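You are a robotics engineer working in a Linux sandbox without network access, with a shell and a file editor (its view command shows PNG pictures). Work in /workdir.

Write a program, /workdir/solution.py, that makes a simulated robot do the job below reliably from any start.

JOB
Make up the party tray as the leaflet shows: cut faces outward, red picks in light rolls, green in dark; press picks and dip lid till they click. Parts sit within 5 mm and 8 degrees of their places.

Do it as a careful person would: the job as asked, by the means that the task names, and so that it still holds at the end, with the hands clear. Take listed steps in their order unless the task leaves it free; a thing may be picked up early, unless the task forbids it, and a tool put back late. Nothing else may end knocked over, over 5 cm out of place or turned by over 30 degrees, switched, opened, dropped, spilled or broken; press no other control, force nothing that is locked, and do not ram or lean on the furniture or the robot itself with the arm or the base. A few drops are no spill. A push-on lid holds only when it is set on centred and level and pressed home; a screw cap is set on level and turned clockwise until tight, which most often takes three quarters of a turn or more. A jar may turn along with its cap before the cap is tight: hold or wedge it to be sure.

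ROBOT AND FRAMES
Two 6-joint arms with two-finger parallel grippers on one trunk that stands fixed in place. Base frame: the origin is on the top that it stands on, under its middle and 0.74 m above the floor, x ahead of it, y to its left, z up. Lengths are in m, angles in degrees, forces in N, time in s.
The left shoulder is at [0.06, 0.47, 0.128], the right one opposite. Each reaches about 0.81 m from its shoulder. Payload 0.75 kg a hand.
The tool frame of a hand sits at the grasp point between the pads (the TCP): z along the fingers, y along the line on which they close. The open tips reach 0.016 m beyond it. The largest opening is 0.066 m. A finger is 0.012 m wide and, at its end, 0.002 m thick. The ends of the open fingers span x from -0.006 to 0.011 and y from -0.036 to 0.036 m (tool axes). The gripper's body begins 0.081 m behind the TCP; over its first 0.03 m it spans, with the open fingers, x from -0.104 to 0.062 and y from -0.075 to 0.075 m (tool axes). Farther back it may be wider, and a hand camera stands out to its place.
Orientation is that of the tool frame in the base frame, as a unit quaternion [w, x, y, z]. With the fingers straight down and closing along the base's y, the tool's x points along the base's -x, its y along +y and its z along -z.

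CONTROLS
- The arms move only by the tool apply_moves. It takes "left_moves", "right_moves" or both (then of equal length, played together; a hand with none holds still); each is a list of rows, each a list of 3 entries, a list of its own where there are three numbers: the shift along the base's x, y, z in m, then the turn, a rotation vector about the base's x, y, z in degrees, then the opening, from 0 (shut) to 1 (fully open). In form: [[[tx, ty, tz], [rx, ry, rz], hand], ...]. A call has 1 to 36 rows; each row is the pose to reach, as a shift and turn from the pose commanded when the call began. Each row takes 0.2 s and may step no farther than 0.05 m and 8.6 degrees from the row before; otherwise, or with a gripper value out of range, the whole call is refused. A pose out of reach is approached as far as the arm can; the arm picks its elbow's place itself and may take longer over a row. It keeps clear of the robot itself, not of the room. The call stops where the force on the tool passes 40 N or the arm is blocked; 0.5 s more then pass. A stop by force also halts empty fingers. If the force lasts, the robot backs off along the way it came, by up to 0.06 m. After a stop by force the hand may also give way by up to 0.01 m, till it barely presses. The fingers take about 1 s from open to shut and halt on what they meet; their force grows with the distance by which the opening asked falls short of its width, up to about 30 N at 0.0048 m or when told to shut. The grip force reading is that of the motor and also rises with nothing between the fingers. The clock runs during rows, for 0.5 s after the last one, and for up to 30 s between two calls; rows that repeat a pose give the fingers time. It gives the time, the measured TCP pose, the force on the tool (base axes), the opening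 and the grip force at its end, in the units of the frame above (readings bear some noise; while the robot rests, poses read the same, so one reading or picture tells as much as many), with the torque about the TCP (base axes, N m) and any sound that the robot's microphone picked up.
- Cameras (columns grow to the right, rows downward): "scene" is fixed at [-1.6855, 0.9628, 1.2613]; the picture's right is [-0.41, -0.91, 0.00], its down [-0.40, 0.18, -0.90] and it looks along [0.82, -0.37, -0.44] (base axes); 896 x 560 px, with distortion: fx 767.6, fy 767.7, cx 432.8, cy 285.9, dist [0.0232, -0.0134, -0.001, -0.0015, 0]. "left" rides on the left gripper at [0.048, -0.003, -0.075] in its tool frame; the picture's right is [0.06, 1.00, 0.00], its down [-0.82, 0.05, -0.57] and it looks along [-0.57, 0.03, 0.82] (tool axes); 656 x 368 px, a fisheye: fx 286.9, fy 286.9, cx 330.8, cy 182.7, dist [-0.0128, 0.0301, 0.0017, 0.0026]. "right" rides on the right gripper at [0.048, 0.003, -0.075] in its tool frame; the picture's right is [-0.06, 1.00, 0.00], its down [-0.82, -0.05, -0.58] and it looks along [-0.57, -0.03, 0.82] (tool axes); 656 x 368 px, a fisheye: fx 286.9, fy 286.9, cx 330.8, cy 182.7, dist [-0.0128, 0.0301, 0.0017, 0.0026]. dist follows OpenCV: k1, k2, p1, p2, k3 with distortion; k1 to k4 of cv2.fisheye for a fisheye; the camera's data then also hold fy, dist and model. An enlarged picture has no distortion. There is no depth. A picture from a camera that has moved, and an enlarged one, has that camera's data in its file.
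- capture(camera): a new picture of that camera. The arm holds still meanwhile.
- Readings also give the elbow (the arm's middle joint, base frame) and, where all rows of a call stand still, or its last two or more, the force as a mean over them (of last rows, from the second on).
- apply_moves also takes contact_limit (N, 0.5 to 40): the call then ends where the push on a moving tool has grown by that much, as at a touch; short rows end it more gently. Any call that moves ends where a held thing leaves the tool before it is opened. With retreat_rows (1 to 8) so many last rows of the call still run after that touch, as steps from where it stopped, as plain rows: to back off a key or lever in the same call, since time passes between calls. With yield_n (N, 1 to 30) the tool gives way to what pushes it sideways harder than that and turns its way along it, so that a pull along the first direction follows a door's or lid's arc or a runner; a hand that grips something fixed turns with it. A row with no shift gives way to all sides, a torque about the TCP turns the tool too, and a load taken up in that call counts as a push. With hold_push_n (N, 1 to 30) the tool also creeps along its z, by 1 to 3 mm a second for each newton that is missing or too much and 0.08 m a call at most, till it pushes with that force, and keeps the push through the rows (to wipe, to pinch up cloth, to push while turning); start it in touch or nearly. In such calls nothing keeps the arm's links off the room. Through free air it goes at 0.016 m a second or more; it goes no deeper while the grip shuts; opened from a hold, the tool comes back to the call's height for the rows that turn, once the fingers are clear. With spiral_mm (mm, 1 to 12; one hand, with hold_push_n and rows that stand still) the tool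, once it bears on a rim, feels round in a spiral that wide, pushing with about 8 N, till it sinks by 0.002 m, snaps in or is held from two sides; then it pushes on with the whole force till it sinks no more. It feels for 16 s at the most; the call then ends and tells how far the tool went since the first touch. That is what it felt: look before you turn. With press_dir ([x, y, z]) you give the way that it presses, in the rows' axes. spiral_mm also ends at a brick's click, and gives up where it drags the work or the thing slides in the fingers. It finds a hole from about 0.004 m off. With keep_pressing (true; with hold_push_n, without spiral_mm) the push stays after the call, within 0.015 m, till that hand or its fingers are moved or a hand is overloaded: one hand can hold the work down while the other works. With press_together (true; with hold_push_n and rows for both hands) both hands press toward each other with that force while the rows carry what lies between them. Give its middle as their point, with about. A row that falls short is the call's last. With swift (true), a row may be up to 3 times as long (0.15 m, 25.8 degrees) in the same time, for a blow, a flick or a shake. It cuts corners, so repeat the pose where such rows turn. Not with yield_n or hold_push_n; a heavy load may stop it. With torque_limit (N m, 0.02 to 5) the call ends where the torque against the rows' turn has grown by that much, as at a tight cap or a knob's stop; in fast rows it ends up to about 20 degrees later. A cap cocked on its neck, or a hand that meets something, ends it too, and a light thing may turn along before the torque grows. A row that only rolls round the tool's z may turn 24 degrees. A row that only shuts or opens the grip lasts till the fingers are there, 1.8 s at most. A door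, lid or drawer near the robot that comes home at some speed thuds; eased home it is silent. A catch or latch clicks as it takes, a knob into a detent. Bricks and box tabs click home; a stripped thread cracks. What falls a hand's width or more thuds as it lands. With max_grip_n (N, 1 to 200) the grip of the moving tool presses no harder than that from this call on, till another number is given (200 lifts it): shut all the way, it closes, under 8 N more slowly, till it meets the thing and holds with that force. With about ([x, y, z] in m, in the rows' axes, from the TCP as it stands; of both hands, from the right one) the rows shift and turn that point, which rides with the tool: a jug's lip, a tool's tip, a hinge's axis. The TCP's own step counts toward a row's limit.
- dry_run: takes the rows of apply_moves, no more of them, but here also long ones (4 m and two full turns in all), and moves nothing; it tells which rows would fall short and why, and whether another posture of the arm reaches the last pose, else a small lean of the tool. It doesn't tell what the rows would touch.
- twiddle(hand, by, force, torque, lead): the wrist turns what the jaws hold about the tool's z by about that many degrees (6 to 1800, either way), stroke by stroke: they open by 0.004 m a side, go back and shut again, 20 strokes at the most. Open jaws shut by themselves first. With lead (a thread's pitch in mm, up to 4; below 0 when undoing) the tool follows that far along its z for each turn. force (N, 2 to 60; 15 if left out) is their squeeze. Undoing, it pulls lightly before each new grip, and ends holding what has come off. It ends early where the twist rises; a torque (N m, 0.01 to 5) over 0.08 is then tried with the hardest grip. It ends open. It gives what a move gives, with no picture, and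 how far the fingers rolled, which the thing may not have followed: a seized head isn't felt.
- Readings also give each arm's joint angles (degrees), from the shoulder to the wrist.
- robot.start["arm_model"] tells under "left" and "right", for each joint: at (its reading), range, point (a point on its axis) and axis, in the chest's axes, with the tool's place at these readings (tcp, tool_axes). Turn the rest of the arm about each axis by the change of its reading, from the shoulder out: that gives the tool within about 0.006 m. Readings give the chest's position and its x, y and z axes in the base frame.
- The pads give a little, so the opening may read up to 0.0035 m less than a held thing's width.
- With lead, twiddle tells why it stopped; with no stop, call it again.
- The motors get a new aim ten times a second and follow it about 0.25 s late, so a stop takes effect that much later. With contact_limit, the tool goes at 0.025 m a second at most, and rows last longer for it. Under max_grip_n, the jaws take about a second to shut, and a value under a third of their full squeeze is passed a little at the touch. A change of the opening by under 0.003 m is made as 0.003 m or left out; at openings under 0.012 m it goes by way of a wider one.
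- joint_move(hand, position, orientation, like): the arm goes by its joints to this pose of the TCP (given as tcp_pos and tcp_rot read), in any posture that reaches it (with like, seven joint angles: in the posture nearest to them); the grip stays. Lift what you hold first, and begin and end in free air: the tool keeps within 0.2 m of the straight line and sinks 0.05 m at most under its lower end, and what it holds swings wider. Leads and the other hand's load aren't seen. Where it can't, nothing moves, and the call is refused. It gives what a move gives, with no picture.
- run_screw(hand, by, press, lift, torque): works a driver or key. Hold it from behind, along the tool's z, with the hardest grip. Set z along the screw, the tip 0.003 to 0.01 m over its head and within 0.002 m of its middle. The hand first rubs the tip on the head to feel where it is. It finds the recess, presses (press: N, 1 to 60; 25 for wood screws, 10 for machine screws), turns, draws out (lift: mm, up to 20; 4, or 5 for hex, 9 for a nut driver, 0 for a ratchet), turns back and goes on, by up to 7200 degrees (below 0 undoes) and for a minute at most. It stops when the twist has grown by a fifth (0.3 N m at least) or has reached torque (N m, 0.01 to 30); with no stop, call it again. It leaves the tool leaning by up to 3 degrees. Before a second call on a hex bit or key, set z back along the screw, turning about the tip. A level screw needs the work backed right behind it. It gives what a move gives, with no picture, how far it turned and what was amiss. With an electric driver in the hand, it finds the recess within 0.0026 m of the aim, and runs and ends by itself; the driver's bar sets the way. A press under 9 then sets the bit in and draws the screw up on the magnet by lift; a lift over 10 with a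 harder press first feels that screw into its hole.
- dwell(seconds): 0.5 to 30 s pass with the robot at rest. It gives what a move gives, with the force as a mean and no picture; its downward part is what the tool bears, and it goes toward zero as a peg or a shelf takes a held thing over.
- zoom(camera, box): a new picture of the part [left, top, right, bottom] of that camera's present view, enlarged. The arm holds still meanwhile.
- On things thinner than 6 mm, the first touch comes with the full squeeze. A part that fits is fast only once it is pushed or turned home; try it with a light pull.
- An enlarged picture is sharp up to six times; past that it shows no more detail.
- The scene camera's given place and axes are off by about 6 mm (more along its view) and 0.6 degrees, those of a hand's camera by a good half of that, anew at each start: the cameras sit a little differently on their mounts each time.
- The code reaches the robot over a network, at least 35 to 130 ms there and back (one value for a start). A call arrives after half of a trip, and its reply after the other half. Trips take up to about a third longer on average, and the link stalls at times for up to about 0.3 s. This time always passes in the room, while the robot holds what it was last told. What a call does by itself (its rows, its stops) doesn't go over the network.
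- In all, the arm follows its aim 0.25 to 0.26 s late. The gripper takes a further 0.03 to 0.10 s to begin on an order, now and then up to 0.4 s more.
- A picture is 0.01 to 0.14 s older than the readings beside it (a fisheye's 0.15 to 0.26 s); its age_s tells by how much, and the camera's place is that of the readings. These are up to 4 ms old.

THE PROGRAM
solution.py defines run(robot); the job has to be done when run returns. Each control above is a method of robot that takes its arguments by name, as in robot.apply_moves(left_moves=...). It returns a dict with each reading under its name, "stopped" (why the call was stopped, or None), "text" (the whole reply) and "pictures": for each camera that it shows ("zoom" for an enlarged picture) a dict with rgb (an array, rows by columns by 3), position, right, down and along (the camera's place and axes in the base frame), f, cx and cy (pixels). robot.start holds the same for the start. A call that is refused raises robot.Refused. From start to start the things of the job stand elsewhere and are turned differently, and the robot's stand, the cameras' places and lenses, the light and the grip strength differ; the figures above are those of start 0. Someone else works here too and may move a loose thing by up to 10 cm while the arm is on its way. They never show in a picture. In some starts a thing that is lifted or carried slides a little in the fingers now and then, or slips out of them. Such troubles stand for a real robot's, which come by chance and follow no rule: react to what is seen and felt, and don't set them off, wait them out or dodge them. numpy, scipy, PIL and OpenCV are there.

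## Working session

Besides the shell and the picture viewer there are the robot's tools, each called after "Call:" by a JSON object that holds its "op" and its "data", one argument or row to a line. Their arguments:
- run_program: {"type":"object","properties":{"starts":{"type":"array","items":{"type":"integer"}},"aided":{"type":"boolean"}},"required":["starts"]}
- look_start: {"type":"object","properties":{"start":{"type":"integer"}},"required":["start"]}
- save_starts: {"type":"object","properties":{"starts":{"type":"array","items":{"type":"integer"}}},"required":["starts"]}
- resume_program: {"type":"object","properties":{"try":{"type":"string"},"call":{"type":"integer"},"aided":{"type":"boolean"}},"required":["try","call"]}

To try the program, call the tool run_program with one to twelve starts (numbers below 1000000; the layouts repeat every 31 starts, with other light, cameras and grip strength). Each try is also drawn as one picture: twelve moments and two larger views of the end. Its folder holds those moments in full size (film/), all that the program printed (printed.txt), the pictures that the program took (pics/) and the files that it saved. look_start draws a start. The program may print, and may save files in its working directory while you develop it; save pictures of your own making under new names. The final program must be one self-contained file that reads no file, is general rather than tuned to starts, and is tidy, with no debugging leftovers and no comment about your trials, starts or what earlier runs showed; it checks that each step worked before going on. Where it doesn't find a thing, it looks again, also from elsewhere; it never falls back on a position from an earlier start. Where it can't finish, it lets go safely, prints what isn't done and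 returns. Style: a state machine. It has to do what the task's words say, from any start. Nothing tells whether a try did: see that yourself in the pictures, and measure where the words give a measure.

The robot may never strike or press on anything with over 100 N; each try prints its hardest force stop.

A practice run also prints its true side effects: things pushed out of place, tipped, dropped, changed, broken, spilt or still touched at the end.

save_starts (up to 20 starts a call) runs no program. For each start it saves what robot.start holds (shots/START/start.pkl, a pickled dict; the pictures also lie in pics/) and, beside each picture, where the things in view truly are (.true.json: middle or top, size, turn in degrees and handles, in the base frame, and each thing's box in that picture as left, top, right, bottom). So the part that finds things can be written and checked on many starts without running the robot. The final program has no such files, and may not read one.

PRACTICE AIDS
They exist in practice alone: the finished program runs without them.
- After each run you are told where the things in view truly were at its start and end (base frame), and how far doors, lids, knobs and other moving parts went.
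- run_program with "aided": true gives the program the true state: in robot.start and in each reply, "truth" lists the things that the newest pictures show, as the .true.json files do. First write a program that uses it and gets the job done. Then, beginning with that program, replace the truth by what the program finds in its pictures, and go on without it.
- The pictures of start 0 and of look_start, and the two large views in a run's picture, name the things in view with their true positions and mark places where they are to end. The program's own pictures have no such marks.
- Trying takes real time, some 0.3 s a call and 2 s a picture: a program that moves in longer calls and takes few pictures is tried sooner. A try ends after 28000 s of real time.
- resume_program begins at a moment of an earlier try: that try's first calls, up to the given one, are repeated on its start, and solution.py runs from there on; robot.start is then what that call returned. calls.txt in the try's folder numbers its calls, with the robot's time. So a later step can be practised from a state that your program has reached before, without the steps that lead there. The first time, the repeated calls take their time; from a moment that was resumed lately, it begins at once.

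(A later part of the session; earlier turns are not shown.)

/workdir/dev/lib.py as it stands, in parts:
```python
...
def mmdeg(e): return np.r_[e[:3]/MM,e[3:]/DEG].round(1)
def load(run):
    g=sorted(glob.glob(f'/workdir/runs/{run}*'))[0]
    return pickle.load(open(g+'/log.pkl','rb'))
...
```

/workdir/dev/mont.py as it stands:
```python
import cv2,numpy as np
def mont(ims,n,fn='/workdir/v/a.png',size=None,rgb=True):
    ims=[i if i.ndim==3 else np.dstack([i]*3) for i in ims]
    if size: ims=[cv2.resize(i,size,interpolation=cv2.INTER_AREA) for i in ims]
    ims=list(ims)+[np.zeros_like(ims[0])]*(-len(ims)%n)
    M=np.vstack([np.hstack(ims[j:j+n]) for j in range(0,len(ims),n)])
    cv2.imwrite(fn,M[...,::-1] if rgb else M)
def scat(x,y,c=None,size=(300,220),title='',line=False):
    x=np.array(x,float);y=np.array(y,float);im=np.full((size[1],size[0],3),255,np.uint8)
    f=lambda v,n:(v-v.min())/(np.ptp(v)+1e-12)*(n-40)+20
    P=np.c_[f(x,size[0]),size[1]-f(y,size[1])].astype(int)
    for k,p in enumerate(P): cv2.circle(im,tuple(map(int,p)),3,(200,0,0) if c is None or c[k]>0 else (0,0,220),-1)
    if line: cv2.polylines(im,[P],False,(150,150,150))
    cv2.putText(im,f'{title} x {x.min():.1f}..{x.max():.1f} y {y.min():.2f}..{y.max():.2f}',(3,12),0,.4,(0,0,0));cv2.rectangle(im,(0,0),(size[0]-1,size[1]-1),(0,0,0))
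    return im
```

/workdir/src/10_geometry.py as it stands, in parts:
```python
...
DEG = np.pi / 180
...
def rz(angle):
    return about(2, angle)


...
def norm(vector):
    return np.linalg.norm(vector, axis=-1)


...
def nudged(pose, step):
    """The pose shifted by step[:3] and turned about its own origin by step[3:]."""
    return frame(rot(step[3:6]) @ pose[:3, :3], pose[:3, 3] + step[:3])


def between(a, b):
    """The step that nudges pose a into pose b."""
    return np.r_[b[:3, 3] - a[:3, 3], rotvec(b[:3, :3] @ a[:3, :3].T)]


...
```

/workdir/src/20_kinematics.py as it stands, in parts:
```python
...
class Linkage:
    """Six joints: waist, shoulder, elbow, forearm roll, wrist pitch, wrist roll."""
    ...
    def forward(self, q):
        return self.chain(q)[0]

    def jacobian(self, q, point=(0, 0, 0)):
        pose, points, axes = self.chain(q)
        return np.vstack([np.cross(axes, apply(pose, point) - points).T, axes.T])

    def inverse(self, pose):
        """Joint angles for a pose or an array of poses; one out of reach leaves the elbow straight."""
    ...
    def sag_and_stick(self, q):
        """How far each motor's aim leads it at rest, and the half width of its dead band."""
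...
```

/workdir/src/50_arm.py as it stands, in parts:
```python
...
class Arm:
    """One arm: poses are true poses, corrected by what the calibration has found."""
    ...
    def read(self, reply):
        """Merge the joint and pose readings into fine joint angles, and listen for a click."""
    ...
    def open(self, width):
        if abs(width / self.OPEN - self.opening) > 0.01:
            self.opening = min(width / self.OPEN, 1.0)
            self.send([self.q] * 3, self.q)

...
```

View /workdir/runs/021_start5/film.png

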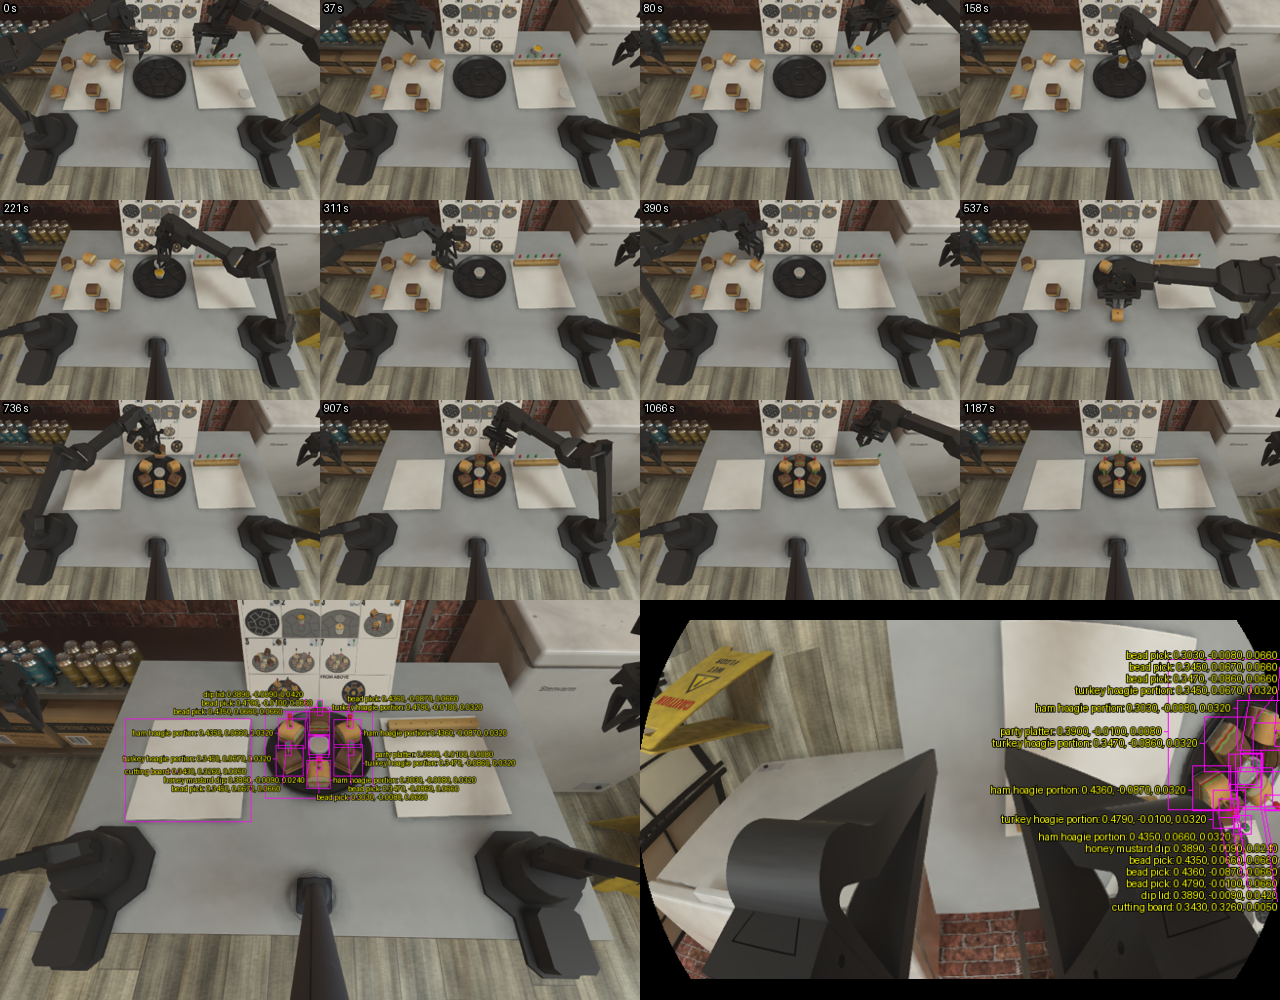

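```bash
cd /workdir && sed -n '1,3p;37,105p;287,424p' runs/021_start4/out.txt | cut -c1-130 | grep -v "fit platter"
```

```text
CALIBRATE #0 t0
SURVEY #36 t88
   platter [372.3, 12.3, 0.0, 0.1, 0.0, 3.6] missing []
===== #69 dip lid right at [0.396, -0.381, 0.015] tilt 12 grip 0 lean 5 cost 0.7 place 1
APPROACH #69 t173
   fit dip lid 0.85/73 [0.7, 1.7, -3.9, -0.8, 1.8, 0.1] 
   fit dip lid 0.64/55 [-0.4, -0.4, -0.0, 0.2, -0.5, -0.0] 
   trim 1 [-0.2, -0.6, 0.6, -0.2, 0.1, 0.1]
   fit dip lid 0.73/127 [-0.1, 0.4, -2.7, -0.7, 2.2, 0.1] 
   fit dip lid 0.61/109 [0.4, -0.1, -0.0, -0.0, 0.2, 0.0] 
GRASP #78 t191
   trim 0 [-0.8, -0.4, 0.2, 0.0, 0.3, 0.0]
   width 0.0571
CARRY #81 t197
   fit dip lid 0.90/73 [-0.9, -0.1, -3.0, 2.7, -7.1, 0.4] 
LINE_UP #86 t210
   trim 0 [-0.1, 0.2, -0.1, 0.0, 0.1, 0.1]
   fit dip lid 0.95/77 [-0.0, -0.0, 0.0, 0.1, -0.3, -0.0] 
   trim 1 [-0.4, 0.6, -2.5, 0.0, 0.1, 0.1]
   fit dip lid 1.00/81 [0.1, 0.1, -0.2, 0.1, -0.2, 0.0] 
SET_DOWN #94 t227
   land 1 [-0.2, 0.7, -8.6, -0.4, 0.4, -0.0] [1.9, 2.6, 7.0] False
CHECK #96 t231
   fit dip lid 0.85/70 [-0.2, -0.2, 7.2, 4.1, -7.2, 0.0] 
!!!!! SETBACK #98 the dip lid does not sit in its place
   seated [0.3, 0.6, -1.3, 7.7, -0.0] False False
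===== #98 dip lid left at [0.372, 0.012, 0.042] tilt 8 grip 0 lean -5 cost 1.4 place 1
APPROACH #98 t233
   fit dip lid 0.96/77 [0.7, -0.1, -0.2, -4.6, 11.1, 0.6] 
   fit dip lid 0.95/76 [-0.0, -0.0, -0.0, -0.3, 0.0, 0.0] 
!!!!! SETBACK #104 the dip lid keeps moving
===== #104 dip lid left at [0.373, 0.012, 0.041] tilt 4 grip 0 lean 0 cost 1.4 place 1
APPROACH #104 t252
   fit dip lid 0.90/74 [-0.2, 0.0, -0.2, -2.6, 3.9, 0.1] 
   fit dip lid 0.90/74 [-0.0, -0.0, -0.0, -0.2, 0.3, 0.0] 
   trim 2 [-0.1, -1.1, 2.5, -0.2, -0.1, 0.1]
   fit dip lid 0.65/110 [-0.1, -0.0, -0.3, -0.7, 1.0, 0.0] 
   fit dip lid 0.67/112 [0.0, -0.0, -0.0, -0.2, 0.3, 0.0] 
GRASP #110 t260
   trim 0 [0.8, 0.5, -0.6, -0.2, -0.1, 0.1]
   width 0.0563
CARRY #113 t266
   fit dip lid 0.77/60 [-0.2, 0.3, -2.3, -0.3, -0.1, 0.0] FAILED
LINE_UP #118 t278
   trim 2 [-2.3, 1.0, -3.5, 0.0, 0.5, 0.2]
   fit dip lid 0.73/56 [0.1, 0.0, 1.0, -1.6, -0.4, -0.0] 
   trim 2 [0.5, -0.6, 2.3, 0.6, 0.3, 0.0]
   fit dip lid 0.75/56 [0.0, -0.2, -0.4, -0.9, -0.3, -0.0] 
SET_DOWN #128 t296
   land 2 [-0.6, -0.6, -0.7, 0.1, -0.1, -0.1] [-3.5, 5.8, 4.0] False
CHECK #131 t301
   fit dip lid 1.00/78 [-0.1, 0.8, 1.5, -3.8, 0.4, -0.0] 
   seated [0.0, 0.8, 0.8, 3.7, -0.0] True False
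PRESS #133 t303
   fit dip lid 0.84/78 [-0.3, 0.2, 1.2, 1.8, 0.1, -0.0] 
   trim 1 [0.7, -0.1, -0.1, 0.0, 0.0, 0.1]
   land 1 [0.9, -0.8, -0.5, 0.1, 0.0, 0.0] [1.0, -1.3, 3.0] False
      >> 145 heard: snap
   press 5 [0.2, -0.4, -1.3, -0.3, 0.1, 0.1] True
CHECK #147 t334
   fit dip lid 1.00/91 [-0.3, 0.1, 0.2, 3.5, 0.0, -0.0] 
   seated [0.2, 1.4, 0.2, 1.7, -0.0] True True
===== #340 red pick right at [0.493, -0.224, 0.069] tilt 0 grip 0 lean 0 cost 0.0 place 8
APPROACH #340 t686
   fit red pick 0.96/46 [-2.0, 1.7, 0.0, 0.0, 0.0, 0.0] 
   fit red pick 0.98/47 [0.0, -0.0, 0.0, 0.0, 0.0, 0.0] 
   trim 0 [-0.9, 0.7, -0.5, 0.1, -0.1, -0.1]
   fit red pick 0.94/93 [-0.0, -0.1, 0.2, -0.0, 0.0, 0.0] 
   fit red pick 0.94/93 [-0.0, -0.0, 0.0, -0.0, 0.0, 0.0] 
GRASP #346 t705
   trim 0 [0.3, -0.4, 0.9, -0.1, 0.1, 0.3]
   width 0.0115
CARRY #349 t712
   fit light roll 0.81/71 [1.0, -0.2, 0.1, -0.1, -0.2, 0.1] 
   fit red pick 0.91/40 [-0.4, 0.4, -0.1, -0.8, 0.2, -0.0] FAILED
LINE_UP #353 t720
   trim 1 [0.2, 0.1, -1.9, 0.0, -0.0, -0.1]
   fit light roll 0.83/62 [-0.8, -0.1, 0.2, -0.2, 0.3, 0.3] 
   fit red pick 0.91/40 [-0.1, -0.0, 0.4, -0.1, 0.1, 0.0] 
   trim 2 [2.2, 1.0, -0.3, 0.5, -0.3, 0.1]
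   fit light roll 0.99/71 [0.0, -0.2, 0.2, -0.2, 0.1, -0.0] 
   fit red pick 0.84/37 [-0.1, -0.1, 0.2, -0.2, 0.3, 0.0] 
   trim 2 [-0.6, 1.4, 1.0, 0.5, 0.0, 0.1]
   fit light roll 0.97/71 [-0.0, -0.1, 0.2, -0.2, 0.0, 0.0] 
   fit red pick 0.89/39 [0.0, 0.0, -0.1, -0.1, 0.2, 0.0] 
   trim 2 [-1.3, -1.5, -0.1, -0.3, 0.2, -0.1]
   fit light roll 0.99/77 [-0.1, -0.1, 0.2, -0.2, -0.1, -0.1] 
   fit red pick 0.93/41 [-0.1, -0.0, 0.1, 0.3, -0.5, -0.0] 
!!!!! SETBACK #367 the red pick cannot be lined up
CARRY #367 t742
   fit light roll 0.90/87 [0.5, -0.6, 0.1, -0.1, 0.0, 0.1] 
   fit red pick 0.86/37 [-0.1, 0.2, -0.4, 0.4, -0.4, -0.0] FAILED
LINE_UP #370 t749
   trim 1 [0.1, -0.8, 1.6, 0.0, 0.2, 0.3]
   fit light roll 0.95/70 [0.8, 0.1, 0.2, -0.0, -0.1, -0.3] 
   fit red pick 0.98/40 [-0.2, 0.1, -0.6, -0.1, -0.1, 0.0] 
   trim 1 [-0.3, -0.8, -2.0, -0.5, -0.3, 0.1]
   fit light roll 0.99/73 [0.1, -0.1, 0.1, -0.1, -0.0, 0.1] 
   fit red pick 0.95/41 [-0.1, 0.1, -0.2, 0.1, 0.2, 0.0] 
   trim 2 [0.7, -0.5, 0.4, -0.0, -0.2, -0.2]
   fit light roll 0.93/68 [0.0, 0.2, 0.1, 0.0, -0.0, -0.1] 
   fit red pick 0.98/40 [-0.1, 0.0, -0.2, 0.1, 0.0, -0.0] 
SET_DOWN #380 t764
   land 1 [0.3, 0.8, -1.4, 0.3, -0.1, 0.1] [0.3, 3.2, 2.6] False
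   trim 0 [-0.3, -0.8, 1.4, -0.3, 0.1, -0.1]
   land 1 [-0.2, 0.2, 0.6, 0.2, -0.0, 0.1] [-0.1, 1.2, 2.1] False
      >> 383 heard: snap
   press 2 [-0.1, -0.2, -3.4, -0.3, 0.2, -0.0] True
CHECK #385 t772
   fit light roll 0.99/76 [0.8, -0.3, 0.1, 0.0, 0.1, 0.0] 
   fit red pick 0.96/46 [-0.1, -0.0, 0.3, 0.0, -0.0, -0.0] 
   seated [-0.0, -0.3, -2.5, 0.2, 0.0] True True
===== #387 red pick right at [0.481, -0.392, 0.071] tilt 0 grip 0 lean 0 cost 0.0 place 9
APPROACH #387 t774
   fit red pick 0.90/43 [1.4, 0.7, -0.1, 0.0, 0.0, 0.0] 
   fit red pick 0.88/42 [0.0, 0.0, -0.0, 0.0, 0.0, 0.0] 
   trim 2 [-0.5, -0.7, -0.2, -0.0, 0.1, 0.1]
   fit red pick 0.92/90 [0.0, -0.0, -0.1, 0.1, 0.1, 0.0] 
   fit red pick 0.92/90 [0.0, -0.0, -0.0, 0.1, 0.1, 0.0] 
GRASP #394 t787
   trim 1 [0.7, 0.7, 0.2, -0.0, -0.2, -0.1]
   width 0.0115
CARRY #398 t796
   fit light roll 0.99/84 [1.3, -1.6, 0.2, -0.3, 0.0, 0.2] 
   fit red pick 0.93/41 [-0.9, 1.0, -1.8, -0.2, 0.5, 0.0] FAILED
LINE_UP #402 t804
   trim 2 [-0.1, 0.9, -0.0, 0.0, 0.1, -0.0]
   fit light roll 0.97/71 [0.1, -0.0, 0.1, -0.0, 0.1, 0.1] 
   fit red pick 0.80/33 [-0.0, 0.1, -0.0, 0.0, 0.0, 0.0] 
SET_DOWN #407 t811
   land 1 [-0.9, -0.5, -6.8, -0.4, 0.3, 0.1] [-2.8, -3.8, -0.6] False
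   trim 1 [-0.1, -0.3, -2.1, -0.1, 0.1, -0.0]
   land 1 [0.2, 0.9, -1.2, 0.3, -0.0, -0.2] [4.6, 4.5, 9.3] False
      >> 411 heard: snap
   press 2 [-0.1, -0.1, -0.9, -0.0, -0.1, 0.1] True
CHECK #413 t822
   fit light roll 0.97/73 [0.3, 0.2, 0.2, -0.1, 0.0, -0.1] 
   fit red pick 0.94/45 [0.0, -0.4, 0.2, -0.0, 0.0, 0.0] 
   seated [0.4, 0.3, -1.9, 0.2, 0.0] True True
!!!!! SETBACK #415 no red pick is found that can be gripped and put in its place
RECOVER #415 t824
SURVEY #416 t827
   lost red pick [0.51, -0.376, 0.019]
   lost green pick [0.513, -0.23, 0.018]
   platter [372.7, 11.3, -0.2, 0.3, -0.1, 3.6] missing []
   place 0 dip cup [0.9, -1.2, -0.0, 0.0, 0.0] False
   place 1 dip lid [0.4, 1.1, 0.1, 0.5, -0.0] True
   place 2 light roll [2.6, 0.4, 1.0, 1.0, 0.1] False
   place 3 light roll [0.9, -1.8, 0.8, 2.8, -0.5] False
   place 4 light roll [-1.1, 1.1, 0.7, 0.5, 0.0] False
   place 5 dark roll [-2.0, -1.4, 0.4, 3.7, -2.0] False
   place 6 dark roll [-1.2, 1.8, 0.8, 1.6, -0.5] False
   place 7 dark roll [0.5, -1.2, 0.6, 0.4, -0.1] False
   place 8 red pick [-0.7, -0.8, -1.2, 0.0, 0.0] True
   place 9 red pick [-2.6, -0.1, -0.8, 0.4, 0.0] True
===== #449 red pick right at [0.485, -0.348, 0.067] tilt 0 grip 0 lean -30 cost 1.1 place 10
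APPROACH #449 t903
   fit red pick 1.00/50 [-1.1, 2.0, 1.7, 0.1, -0.1, 0.0] 
   fit red pick 1.00/50 [-0.0, -0.0, 0.0, 0.1, -0.1, 0.0] 
   trim 0 [0.2, -0.3, -0.9, 0.1, 0.3, 0.1]
   fit red pick 1.00/101 [0.3, -0.5, 0.6, 0.0, -0.1, -0.0] 
   fit red pick 1.00/101 [0.0, -0.0, 0.0, 0.0, -0.1, -0.0] 
GRASP #455 t928
   trim 3 [1.2, -0.5, 0.8, 0.1, -0.4, 0.1]
   width 0.0115
CARRY #461 t939
   fit light roll 0.75/75 [-0.5, -0.2, 0.0, 0.5, -0.3, -0.1] 
   fit red pick 0.97/58 [-1.0, -1.5, 1.8, 2.7, -2.1, 0.2] 
!!!!! SETBACK #465 the red pick cannot be put down as it is held
RECOVER #465 t949
SURVEY #465 t949
   platter [372.8, 11.7, 0.2, 0.2, -0.0, 3.6] missing []
   place 0 dip cup [0.9, -1.2, -0.0, 0.0, 0.0] False
   place 1 dip lid [0.4, 1.4, 0.1, 0.2, -0.0] True
   place 2 light roll [2.5, 0.6, 1.0, 0.3, 0.2] False
   place 3 light roll [0.7, -2.2, 1.1, 2.3, 0.0] False
   place 4 light roll [-0.5, 1.7, 0.6, 1.4, -0.2] False
   place 5 dark roll [-1.0, -0.9, 0.7, 1.5, -0.4] False
   place 6 dark roll [-1.5, 1.5, 0.4, 1.1, -0.1] False
   place 7 dark roll [0.6, -1.7, 0.3, 1.6, 0.0] False
   place 8 red pick [-0.1, 0.1, -1.3, 0.2, 0.0] True
   place 9 red pick [-1.1, -1.5, -1.6, 0.6, 0.0] True
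===== #499 red pick right at [0.255, -0.519, 0.256] tilt 27 grip 0 lean -30 cost 0.7 place 10
APPROACH #499 t1026
      >> 502 heard: thud, thud, thud
   fit red pick 0.01/1 [-0.8, -0.7, -0.1, 7.5, 7.3, -3.4] FAILED
```

```bash
cd /workdir
sed -n '55,66p' runs/021_start5/out.txt | cut -c1-130
cat > dev/aim2.py <<'E'
import sys
exec(open('/workdir/dev/lib.py').read())
D=[]
for g in sorted(sum([glob.glob(f'/workdir/runs/{r}*') for r in sys.argv[1:]],[])):
  S=pickle.load(open(g+'/sent.pkl','rb'));st=pickle.load(open('/workdir/shots/3/start.pkl','rb'))
  for side in('left','right'):
    L=Linkage(st,side);c=None;R=[];sg=np.zeros(6)
    for s in S:
        if s['side']!=side: continue
        if c is None: c=L.forward(s['start'])
        c=nudged(c,between(L.forward(s['start']),L.forward(s['aims'][-1])))
        R.append((c,s))
    # constant Cartesian offset
    off=np.median([between(c,L.forward(s['aims'][-1])) for c,s in R[:60]],0)
    print(g[-10:],side,len(R),mmdeg(off),'later',mmdeg(np.median([between(c,L.forward(s['aims'][-1])) for c,s in R[-40:]],0)))
    for c,s in R:
        D.append(dict(s,cmd=L.inverse(nudged(c,off)),L=L,run=g[-10:]+side))
pickle.dump([{k:v for k,v in d.items() if k!='L'}|dict(sag=d['L'].sag_and_stick(d['q'])[0],stick=d['L'].sag_and_stick(d['q'])[1],J=d['L'].jacobian(d['q'],Arm.TIP)) for d in D],open('/tmp/D.pkl','wb'))
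E
python3 dev/aim2.py 021
```

```text
   fit platter 0.93/119 [0.1, 0.1, -0.2, -0.0, -0.1, 0.0] FAILED
   fit dip lid 0.74/55 [-0.2, -0.2, 2.0, 1.6, -2.1, -0.0] 
   trim 2 [0.4, 0.4, 3.4, -2.4, 1.5, -0.7]
   fit platter 0.95/121 [0.2, 0.1, 0.1, -0.0, -0.0, 0.0] FAILED
   fit dip lid 0.76/56 [-0.0, -0.1, 0.1, 0.1, -0.3, -0.0] 
SET_DOWN #98 t245
   land 1 [0.3, -0.9, 0.9, 0.1, -0.2, -0.2] [-6.9, -9.4, -0.5] False
CHECK #100 t249
!!!!! SETBACK #100 the right arm cannot reach along its line
RECOVER #100 t249
SURVEY #100 t249
   platter [391.3, -10.4, 0.0, -0.1, -0.0, -0.3] missing []
021_start3 left 217 [ 0.1 -0.3 -2.1  0.2  0.1  0. ] later [ 1.2 -0.2 -2.5  0.3 -0.   0. ]
021_start3 right 108 [ 0.2  0.1 -2.5  0.2  0.2  0.1] later [ 0.3 -0.  -2.4 -0.4  0.1  0. ]
021_start4 left 243 [-0.  -0.5 -2.   0.1 -0.   0. ] later [-0.1 -0.3 -2.   0.4  0.   0.1]
021_start4 right 182 [-0.3  0.3 -2.6 -0.1 -0.2  0. ] later [-0.4  0.2 -2.7 -0.3  0.1  0. ]
021_start5 left 170 [-0.1  0.3 -2.4  0.4  0.1  0.1] later [ 0.1  0.6 -2.4 -0.2  0.1 -0.1]
021_start5 right 274 [-0.2  0.3 -2.6  0.  -0.1  0. ] later [-0.5  1.3 -1.5 -0.1 -0.1 -0. ]
```

```bash
cd /workdir && cat > dev/aim3.py <<'E'
exec(open('/workdir/dev/lib.py').read())
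D=pickle.load(open('/tmp/D.pkl','rb'))
for j in range(6):
    rows=[]
    for k,d in enumerate(D):
        if len(d['aims'])<4 or d['force'][2]>6 or 'max_grip_n' in d['k'] or np.ptp(d['aims'],axis=0).max()==0: continue
        mv=(d['q']-d['q0'])[j]/DEG
        if abs(mv)<.8: continue
        e=(d['cmd']-d['q']-d['sag']-np.sign(mv)*d['stick'])[j]/DEG
        rel=(d['aims'][-1]-d['q']-d['sag']-np.sign(mv)*d['stick'])[j]/DEG
        v=(d['aims'][-3]-d['aims'][-4])[j]/DEG
        rows.append((e,rel,np.sign(mv),d['sag'][1]/DEG,v,mv,d['q'][j]/DEG,d['q'][1]/DEG,d['q'][2]/DEG,hash(d['run'])%1000,k))
    R=np.array(rows);e=R[:,0];s=R[:,2];G=R[:,3]
    X=np.c_[np.ones(len(R)),s,G,s*G,R[:,4],s*np.log(np.abs(R[:,5])),R[:,7]/50,R[:,8]/50]
    b=np.linalg.lstsq(X,e,rcond=None)[0];res=e-X@b
    runs=np.unique(R[:,9]);Z=np.hstack([(R[:,9:10]==runs)*1.,(R[:,9:10]==runs)*s[:,None]]);b2=np.linalg.lstsq(np.c_[X,Z],e,rcond=None)[0];res2=e-np.c_[X,Z]@b2
    nb=(np.diff(R[:,10])<=2)
    print('j',j+1,len(R),'abs sd',e.std().round(2),'mean',e.mean().round(2),'rel sd',R[:,1].std().round(2),'regr',res.std().round(2),'per-run',res2.std().round(2),'autocorr',np.corrcoef(res2[1:][nb],res2[:-1][nb])[0,1].round(2),b.round(2))
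    print('      per run mean',b2[8:8+len(runs)].round(2),'stick',b2[8+len(runs):].round(2))
E
python3 dev/aim3.py
```

```text
j 1 418 abs sd 0.25 mean -0.04 rel sd 0.22 regr 0.23 per-run 0.22 autocorr 0.14 [ 0.05  0.19  0.22  0.13  0.16 -0.08  0.22  0.04]
      per run mean [ 0.03  0.   -0.01  0.05 -0.14  0.13] stick [-0.    0.01 -0.01 -0.01  0.06  0.04]
j 2 691 abs sd 0.39 mean 0.04 rel sd 0.35 regr 0.38 per-run 0.36 autocorr 0.38 [ 1.31 -0.19  1.66 -0.13  0.07 -0.    1.25 -0.05]
      per run mean [ 0.18 -0.04  0.33  0.19  0.22  0.13] stick [-0.04 -0.03 -0.03  0.03 -0.03 -0.06]
j 3 834 abs sd 0.77 mean -0.08 rel sd 0.65 regr 0.72 per-run 0.66 autocorr 0.43 [-3.37  0.05 -4.22 -0.03  0.03 -0.   -3.07  0.13]
      per run mean [-0.47  0.12 -0.76 -0.51 -0.47 -0.42] stick [-0.06 -0.01 -0.03  0.01  0.07  0.04]
j 4 395 abs sd 0.44 mean 0.01 rel sd 0.29 regr 0.43 per-run 0.38 autocorr 0.25 [ 0.28  0.06 -0.14  0.12  0.06  0.02 -0.29 -0.21]
      per run mean [ 0.03  0.03  0.06 -0.04  0.44 -0.19] stick [-0.    0.03 -0.03 -0.07  0.07  0.04]
j 5 836 abs sd 0.65 mean 0.12 rel sd 0.46 regr 0.6 per-run 0.54 autocorr 0.53 [ 3.66  0.17  4.73  0.16  0.09 -0.05  3.42 -0.04]
      per run mean [ 0.47 -0.02  0.78  0.69  0.48  0.43] stick [ 0.    0.02  0.02 -0.02  0.1   0.01]
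j 6 527 abs sd 0.36 mean -0.04 rel sd 0.32 regr 0.35 per-run 0.33 autocorr 0.19 [-0.42  0.18 -0.44  0.16  0.03 -0.01 -0.31  0.03]
      per run mean [-0.01  0.05 -0.08 -0.15 -0.24  0.08] stick [ 0.01  0.02 -0.01 -0.01  0.08  0.03]
```

```bash
cd /workdir && cat > dev/aim4.py <<'E'
exec(open('/workdir/dev/lib.py').read())
D=pickle.load(open('/tmp/D.pkl','rb'))
R=[]
for k,d in enumerate(D):
    if len(d['aims'])<4 or d['force'][2]>6 or 'max_grip_n' in d['k'] or np.ptp(d['aims'],axis=0).max()==0: continue
    mv=(d['q']-d['q0'])/DEG
    s=np.clip((d['aims'][-1]-d['start'])/d['stick']/2,-1,1);s=np.where(abs(mv)>.3,np.sign(mv),0)
    if abs(mv[1])<.5 or abs(mv[2])<.5: continue
    Rz=np.kron(np.eye(2),rz(-d['q'][0]))
    a=Rz@d['J']@(d['q']+d['sag']+s*d['stick']-d['cmd']);r=Rz@d['J']@(d['q']+d['sag']+s*d['stick']-d['aims'][-1])
    R.append(np.r_[mmdeg(a),mmdeg(r),d['q'][2]/DEG,s[1],s[2],k,len(d['aims'])])
R=np.array(R)
for lo,hi in((0,32),(32,40),(40,50),(50,65),(65,90),(90,170)):
    m=(R[:,12]>=lo)&(R[:,12]<hi)
    print(lo,hi,m.sum(),'abs mean',R[m,:6].mean(0).round(1),'sd',R[m,:6].std(0).round(1),'rel rms',np.sqrt((R[m,6:12]**2).mean(0)).round(1))
m=R[:,12]>50
for s2 in(-1,1):
  for s3 in(-1,1):
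    k=m&(R[:,13]==s2)&(R[:,14]==s3);print(s2,s3,k.sum(),R[k,:6].mean(0).round(1),R[k,:6].std(0).round(1),np.sqrt((R[k,6:12]**2).mean(0)).round(1))
nb=(np.diff(R[:,15])<=2)&m[1:]
print([np.corrcoef(R[1:,j][nb],R[:-1,j][nb])[0,1].round(2) for j in range(6)])
E
python3 dev/aim4.py
```

```text
0 32 26 abs mean [-0.1  0.3 -1.1 -0.1 -0.   0. ] sd [1.  0.9 2.4 0.3 0.4 0.2] rel rms [1.3 1.1 3.7 0.2 0.4 0.3]
32 40 59 abs mean [-0.   0.4 -0.6 -0.  -0.  -0. ] sd [0.8 1.2 2.5 0.3 0.4 0.2] rel rms [1.1 1.2 3.4 0.2 0.4 0.3]
40 50 92 abs mean [ 0.   0.4  0.4 -0.1 -0.2 -0. ] sd [0.9 1.1 1.8 0.4 0.4 0.2] rel rms [1.2 1.1 3.  0.2 0.4 0.2]
50 65 77 abs mean [ 0.1  0.1  0.   0.  -0.  -0. ] sd [0.8 1.1 1.2 0.3 0.3 0.2] rel rms [1.1 1.3 1.8 0.3 0.3 0.3]
65 90 228 abs mean [ 0.2  0.1  0.  -0.1 -0.1 -0. ] sd [0.9 0.9 1.  0.4 0.3 0.2] rel rms [1.1 1.1 1.4 0.2 0.2 0.2]
90 170 253 abs mean [ 0.6  0.1  0.2 -0.  -0.1 -0. ] sd [1.  0.8 0.9 0.3 0.4 0.2] rel rms [1.  1.  1.2 0.2 0.3 0.2]
-1 -1 112 [ 0.   0.2 -0.3 -0.  -0.1 -0. ] [0.8 0.8 1.  0.4 0.3 0.2] [1.2 0.8 1.4 0.2 0.2 0.3]
-1 1 190 [ 0.5  0.   0.6 -0.1 -0.1 -0. ] [0.8 0.9 0.8 0.3 0.4 0.2] [1.1 1.1 1.4 0.3 0.3 0.2]
1 -1 134 [-0.1 -0.  -0.5 -0.1  0.1 -0. ] [0.9 0.8 0.9 0.4 0.3 0.2] [1.1 1.1 1.4 0.3 0.2 0.2]
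1 1 122 [ 1.   0.3  0.4  0.  -0.3  0. ] [0.8 1.  0.9 0.4 0.4 0.2] [1.  1.1 1.1 0.2 0.2 0.2]
[np.float64(0.32), np.float64(0.18), np.float64(0.22), np.float64(0.49), np.float64(0.45), np.float64(0.02)]
```

```bash
cd /workdir && cat > dev/aim5.py <<'E'
exec(open('/workdir/dev/lib.py').read())
D=pickle.load(open('/tmp/D.pkl','rb'))
R=[];Q=[]
for k,d in enumerate(D):
    a=d['aims']
    if len(a)!=5 or d['force'][2]>6 or np.ptp(a,axis=0).max()==0 or d['state'] in('set_down','press'): continue
    s1=(a[3]-a[2])/.15;s2=(a[2]-a[1])/.25
    moved=np.abs(s1-s2)<.3*np.abs(s1)
    if not moved.any(): continue
    step=np.where(moved,s1,0);Rz=np.kron(np.eye(2),rz(-d['q'][0]))
    p=mmdeg(Rz@d['J']@step);g=mmdeg(Rz@d['J']@(d['q']-d['q0']))
    if norm(p[:3])>8: continue
    R.append(np.r_[p,g,d['q'][2]/DEG]);Q.append(np.r_[step,d['q']-d['q0']]/DEG)
R=np.array(R);Q=np.array(Q);print(len(R))
for j,n in enumerate('rtz'):
    b=(R[:,j]@R[:,6+j])/(R[:,j]@R[:,j]);print(n,'planned rms',R[:,j].std().round(2),'gain',b.round(2),'resid',(R[:,6+j]-b*R[:,j]).std().round(2),'err',(R[:,6+j]-R[:,j]).std().round(2))
for j in range(6):
    m=Q[:,j]!=0;b=np.linalg.lstsq(np.c_[Q[m,j],np.sign(Q[m,j])],Q[m,6+j],rcond=None)[0]
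    print('j',j+1,m.sum(),'planned',np.abs(Q[m,j]).mean().round(2),'gain,const',b.round(2),'resid',(Q[m,6+j]-b[0]*Q[m,j]-b[1]*np.sign(Q[m,j])).std().round(2),'unplanned sd',Q[~m,6+j].std().round(2))
E
python3 dev/aim5.py
```

```text
189
r planned rms 1.49 gain 1.48 resid 1.74 err 1.89
t planned rms 0.94 gain 1.21 resid 1.61 err 1.62
z planned rms 2.98 gain 1.28 resid 6.75 err 6.82
j 1 176 planned 0.1 gain,const [ 1.09 -0.01] resid 0.11 unplanned sd 1.2
j 2 178 planned 0.25 gain,const [0.64 0.01] resid 0.26 unplanned sd 2.24
j 3 175 planned 0.2 gain,const [1.28 0.1 ] resid 0.49 unplanned sd 2.03
j 4 179 planned 0.2 gain,const [0.89 0.07] resid 0.19 unplanned sd 1.11
j 5 176 planned 0.27 gain,const [0.82 0.16] resid 0.36 unplanned sd 1.56
j 6 179 planned 0.15 gain,const [ 1.22 -0.04] resid 0.22 unplanned sd 0.34
```

```bash
cd /workdir && wc -l src/*.py && cat build.sh
```

```text
  162 src/10_geometry.py
   67 src/20_kinematics.py
  198 src/30_picture.py
  116 src/35_overhead.py
  141 src/40_things.py
  237 src/45_parts.py
  182 src/50_arm.py
   83 src/55_calibration.py
  209 src/60_table.py
  134 src/70_planner.py
  311 src/80_job.py
 1840 total
#!/bin/bash
# ./build.sh            final file
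# ./build.sh dev [ckpt [STATE]]   with the tracer (optionally resuming from a checkpoint)
cd /workdir
if [ -n "$1" ]; then cat src/[0-9]*.py dev/devhooks.py > solution.py
  [ -n "$2" ] && echo "RESUME='/workdir/$2'" >> solution.py
  [ -n "$3" ] && echo "FIRST='$3'" >> solution.py
else cat src/[0-9]*.py > solution.py; fi
python3 -m py_compile solution.py
```

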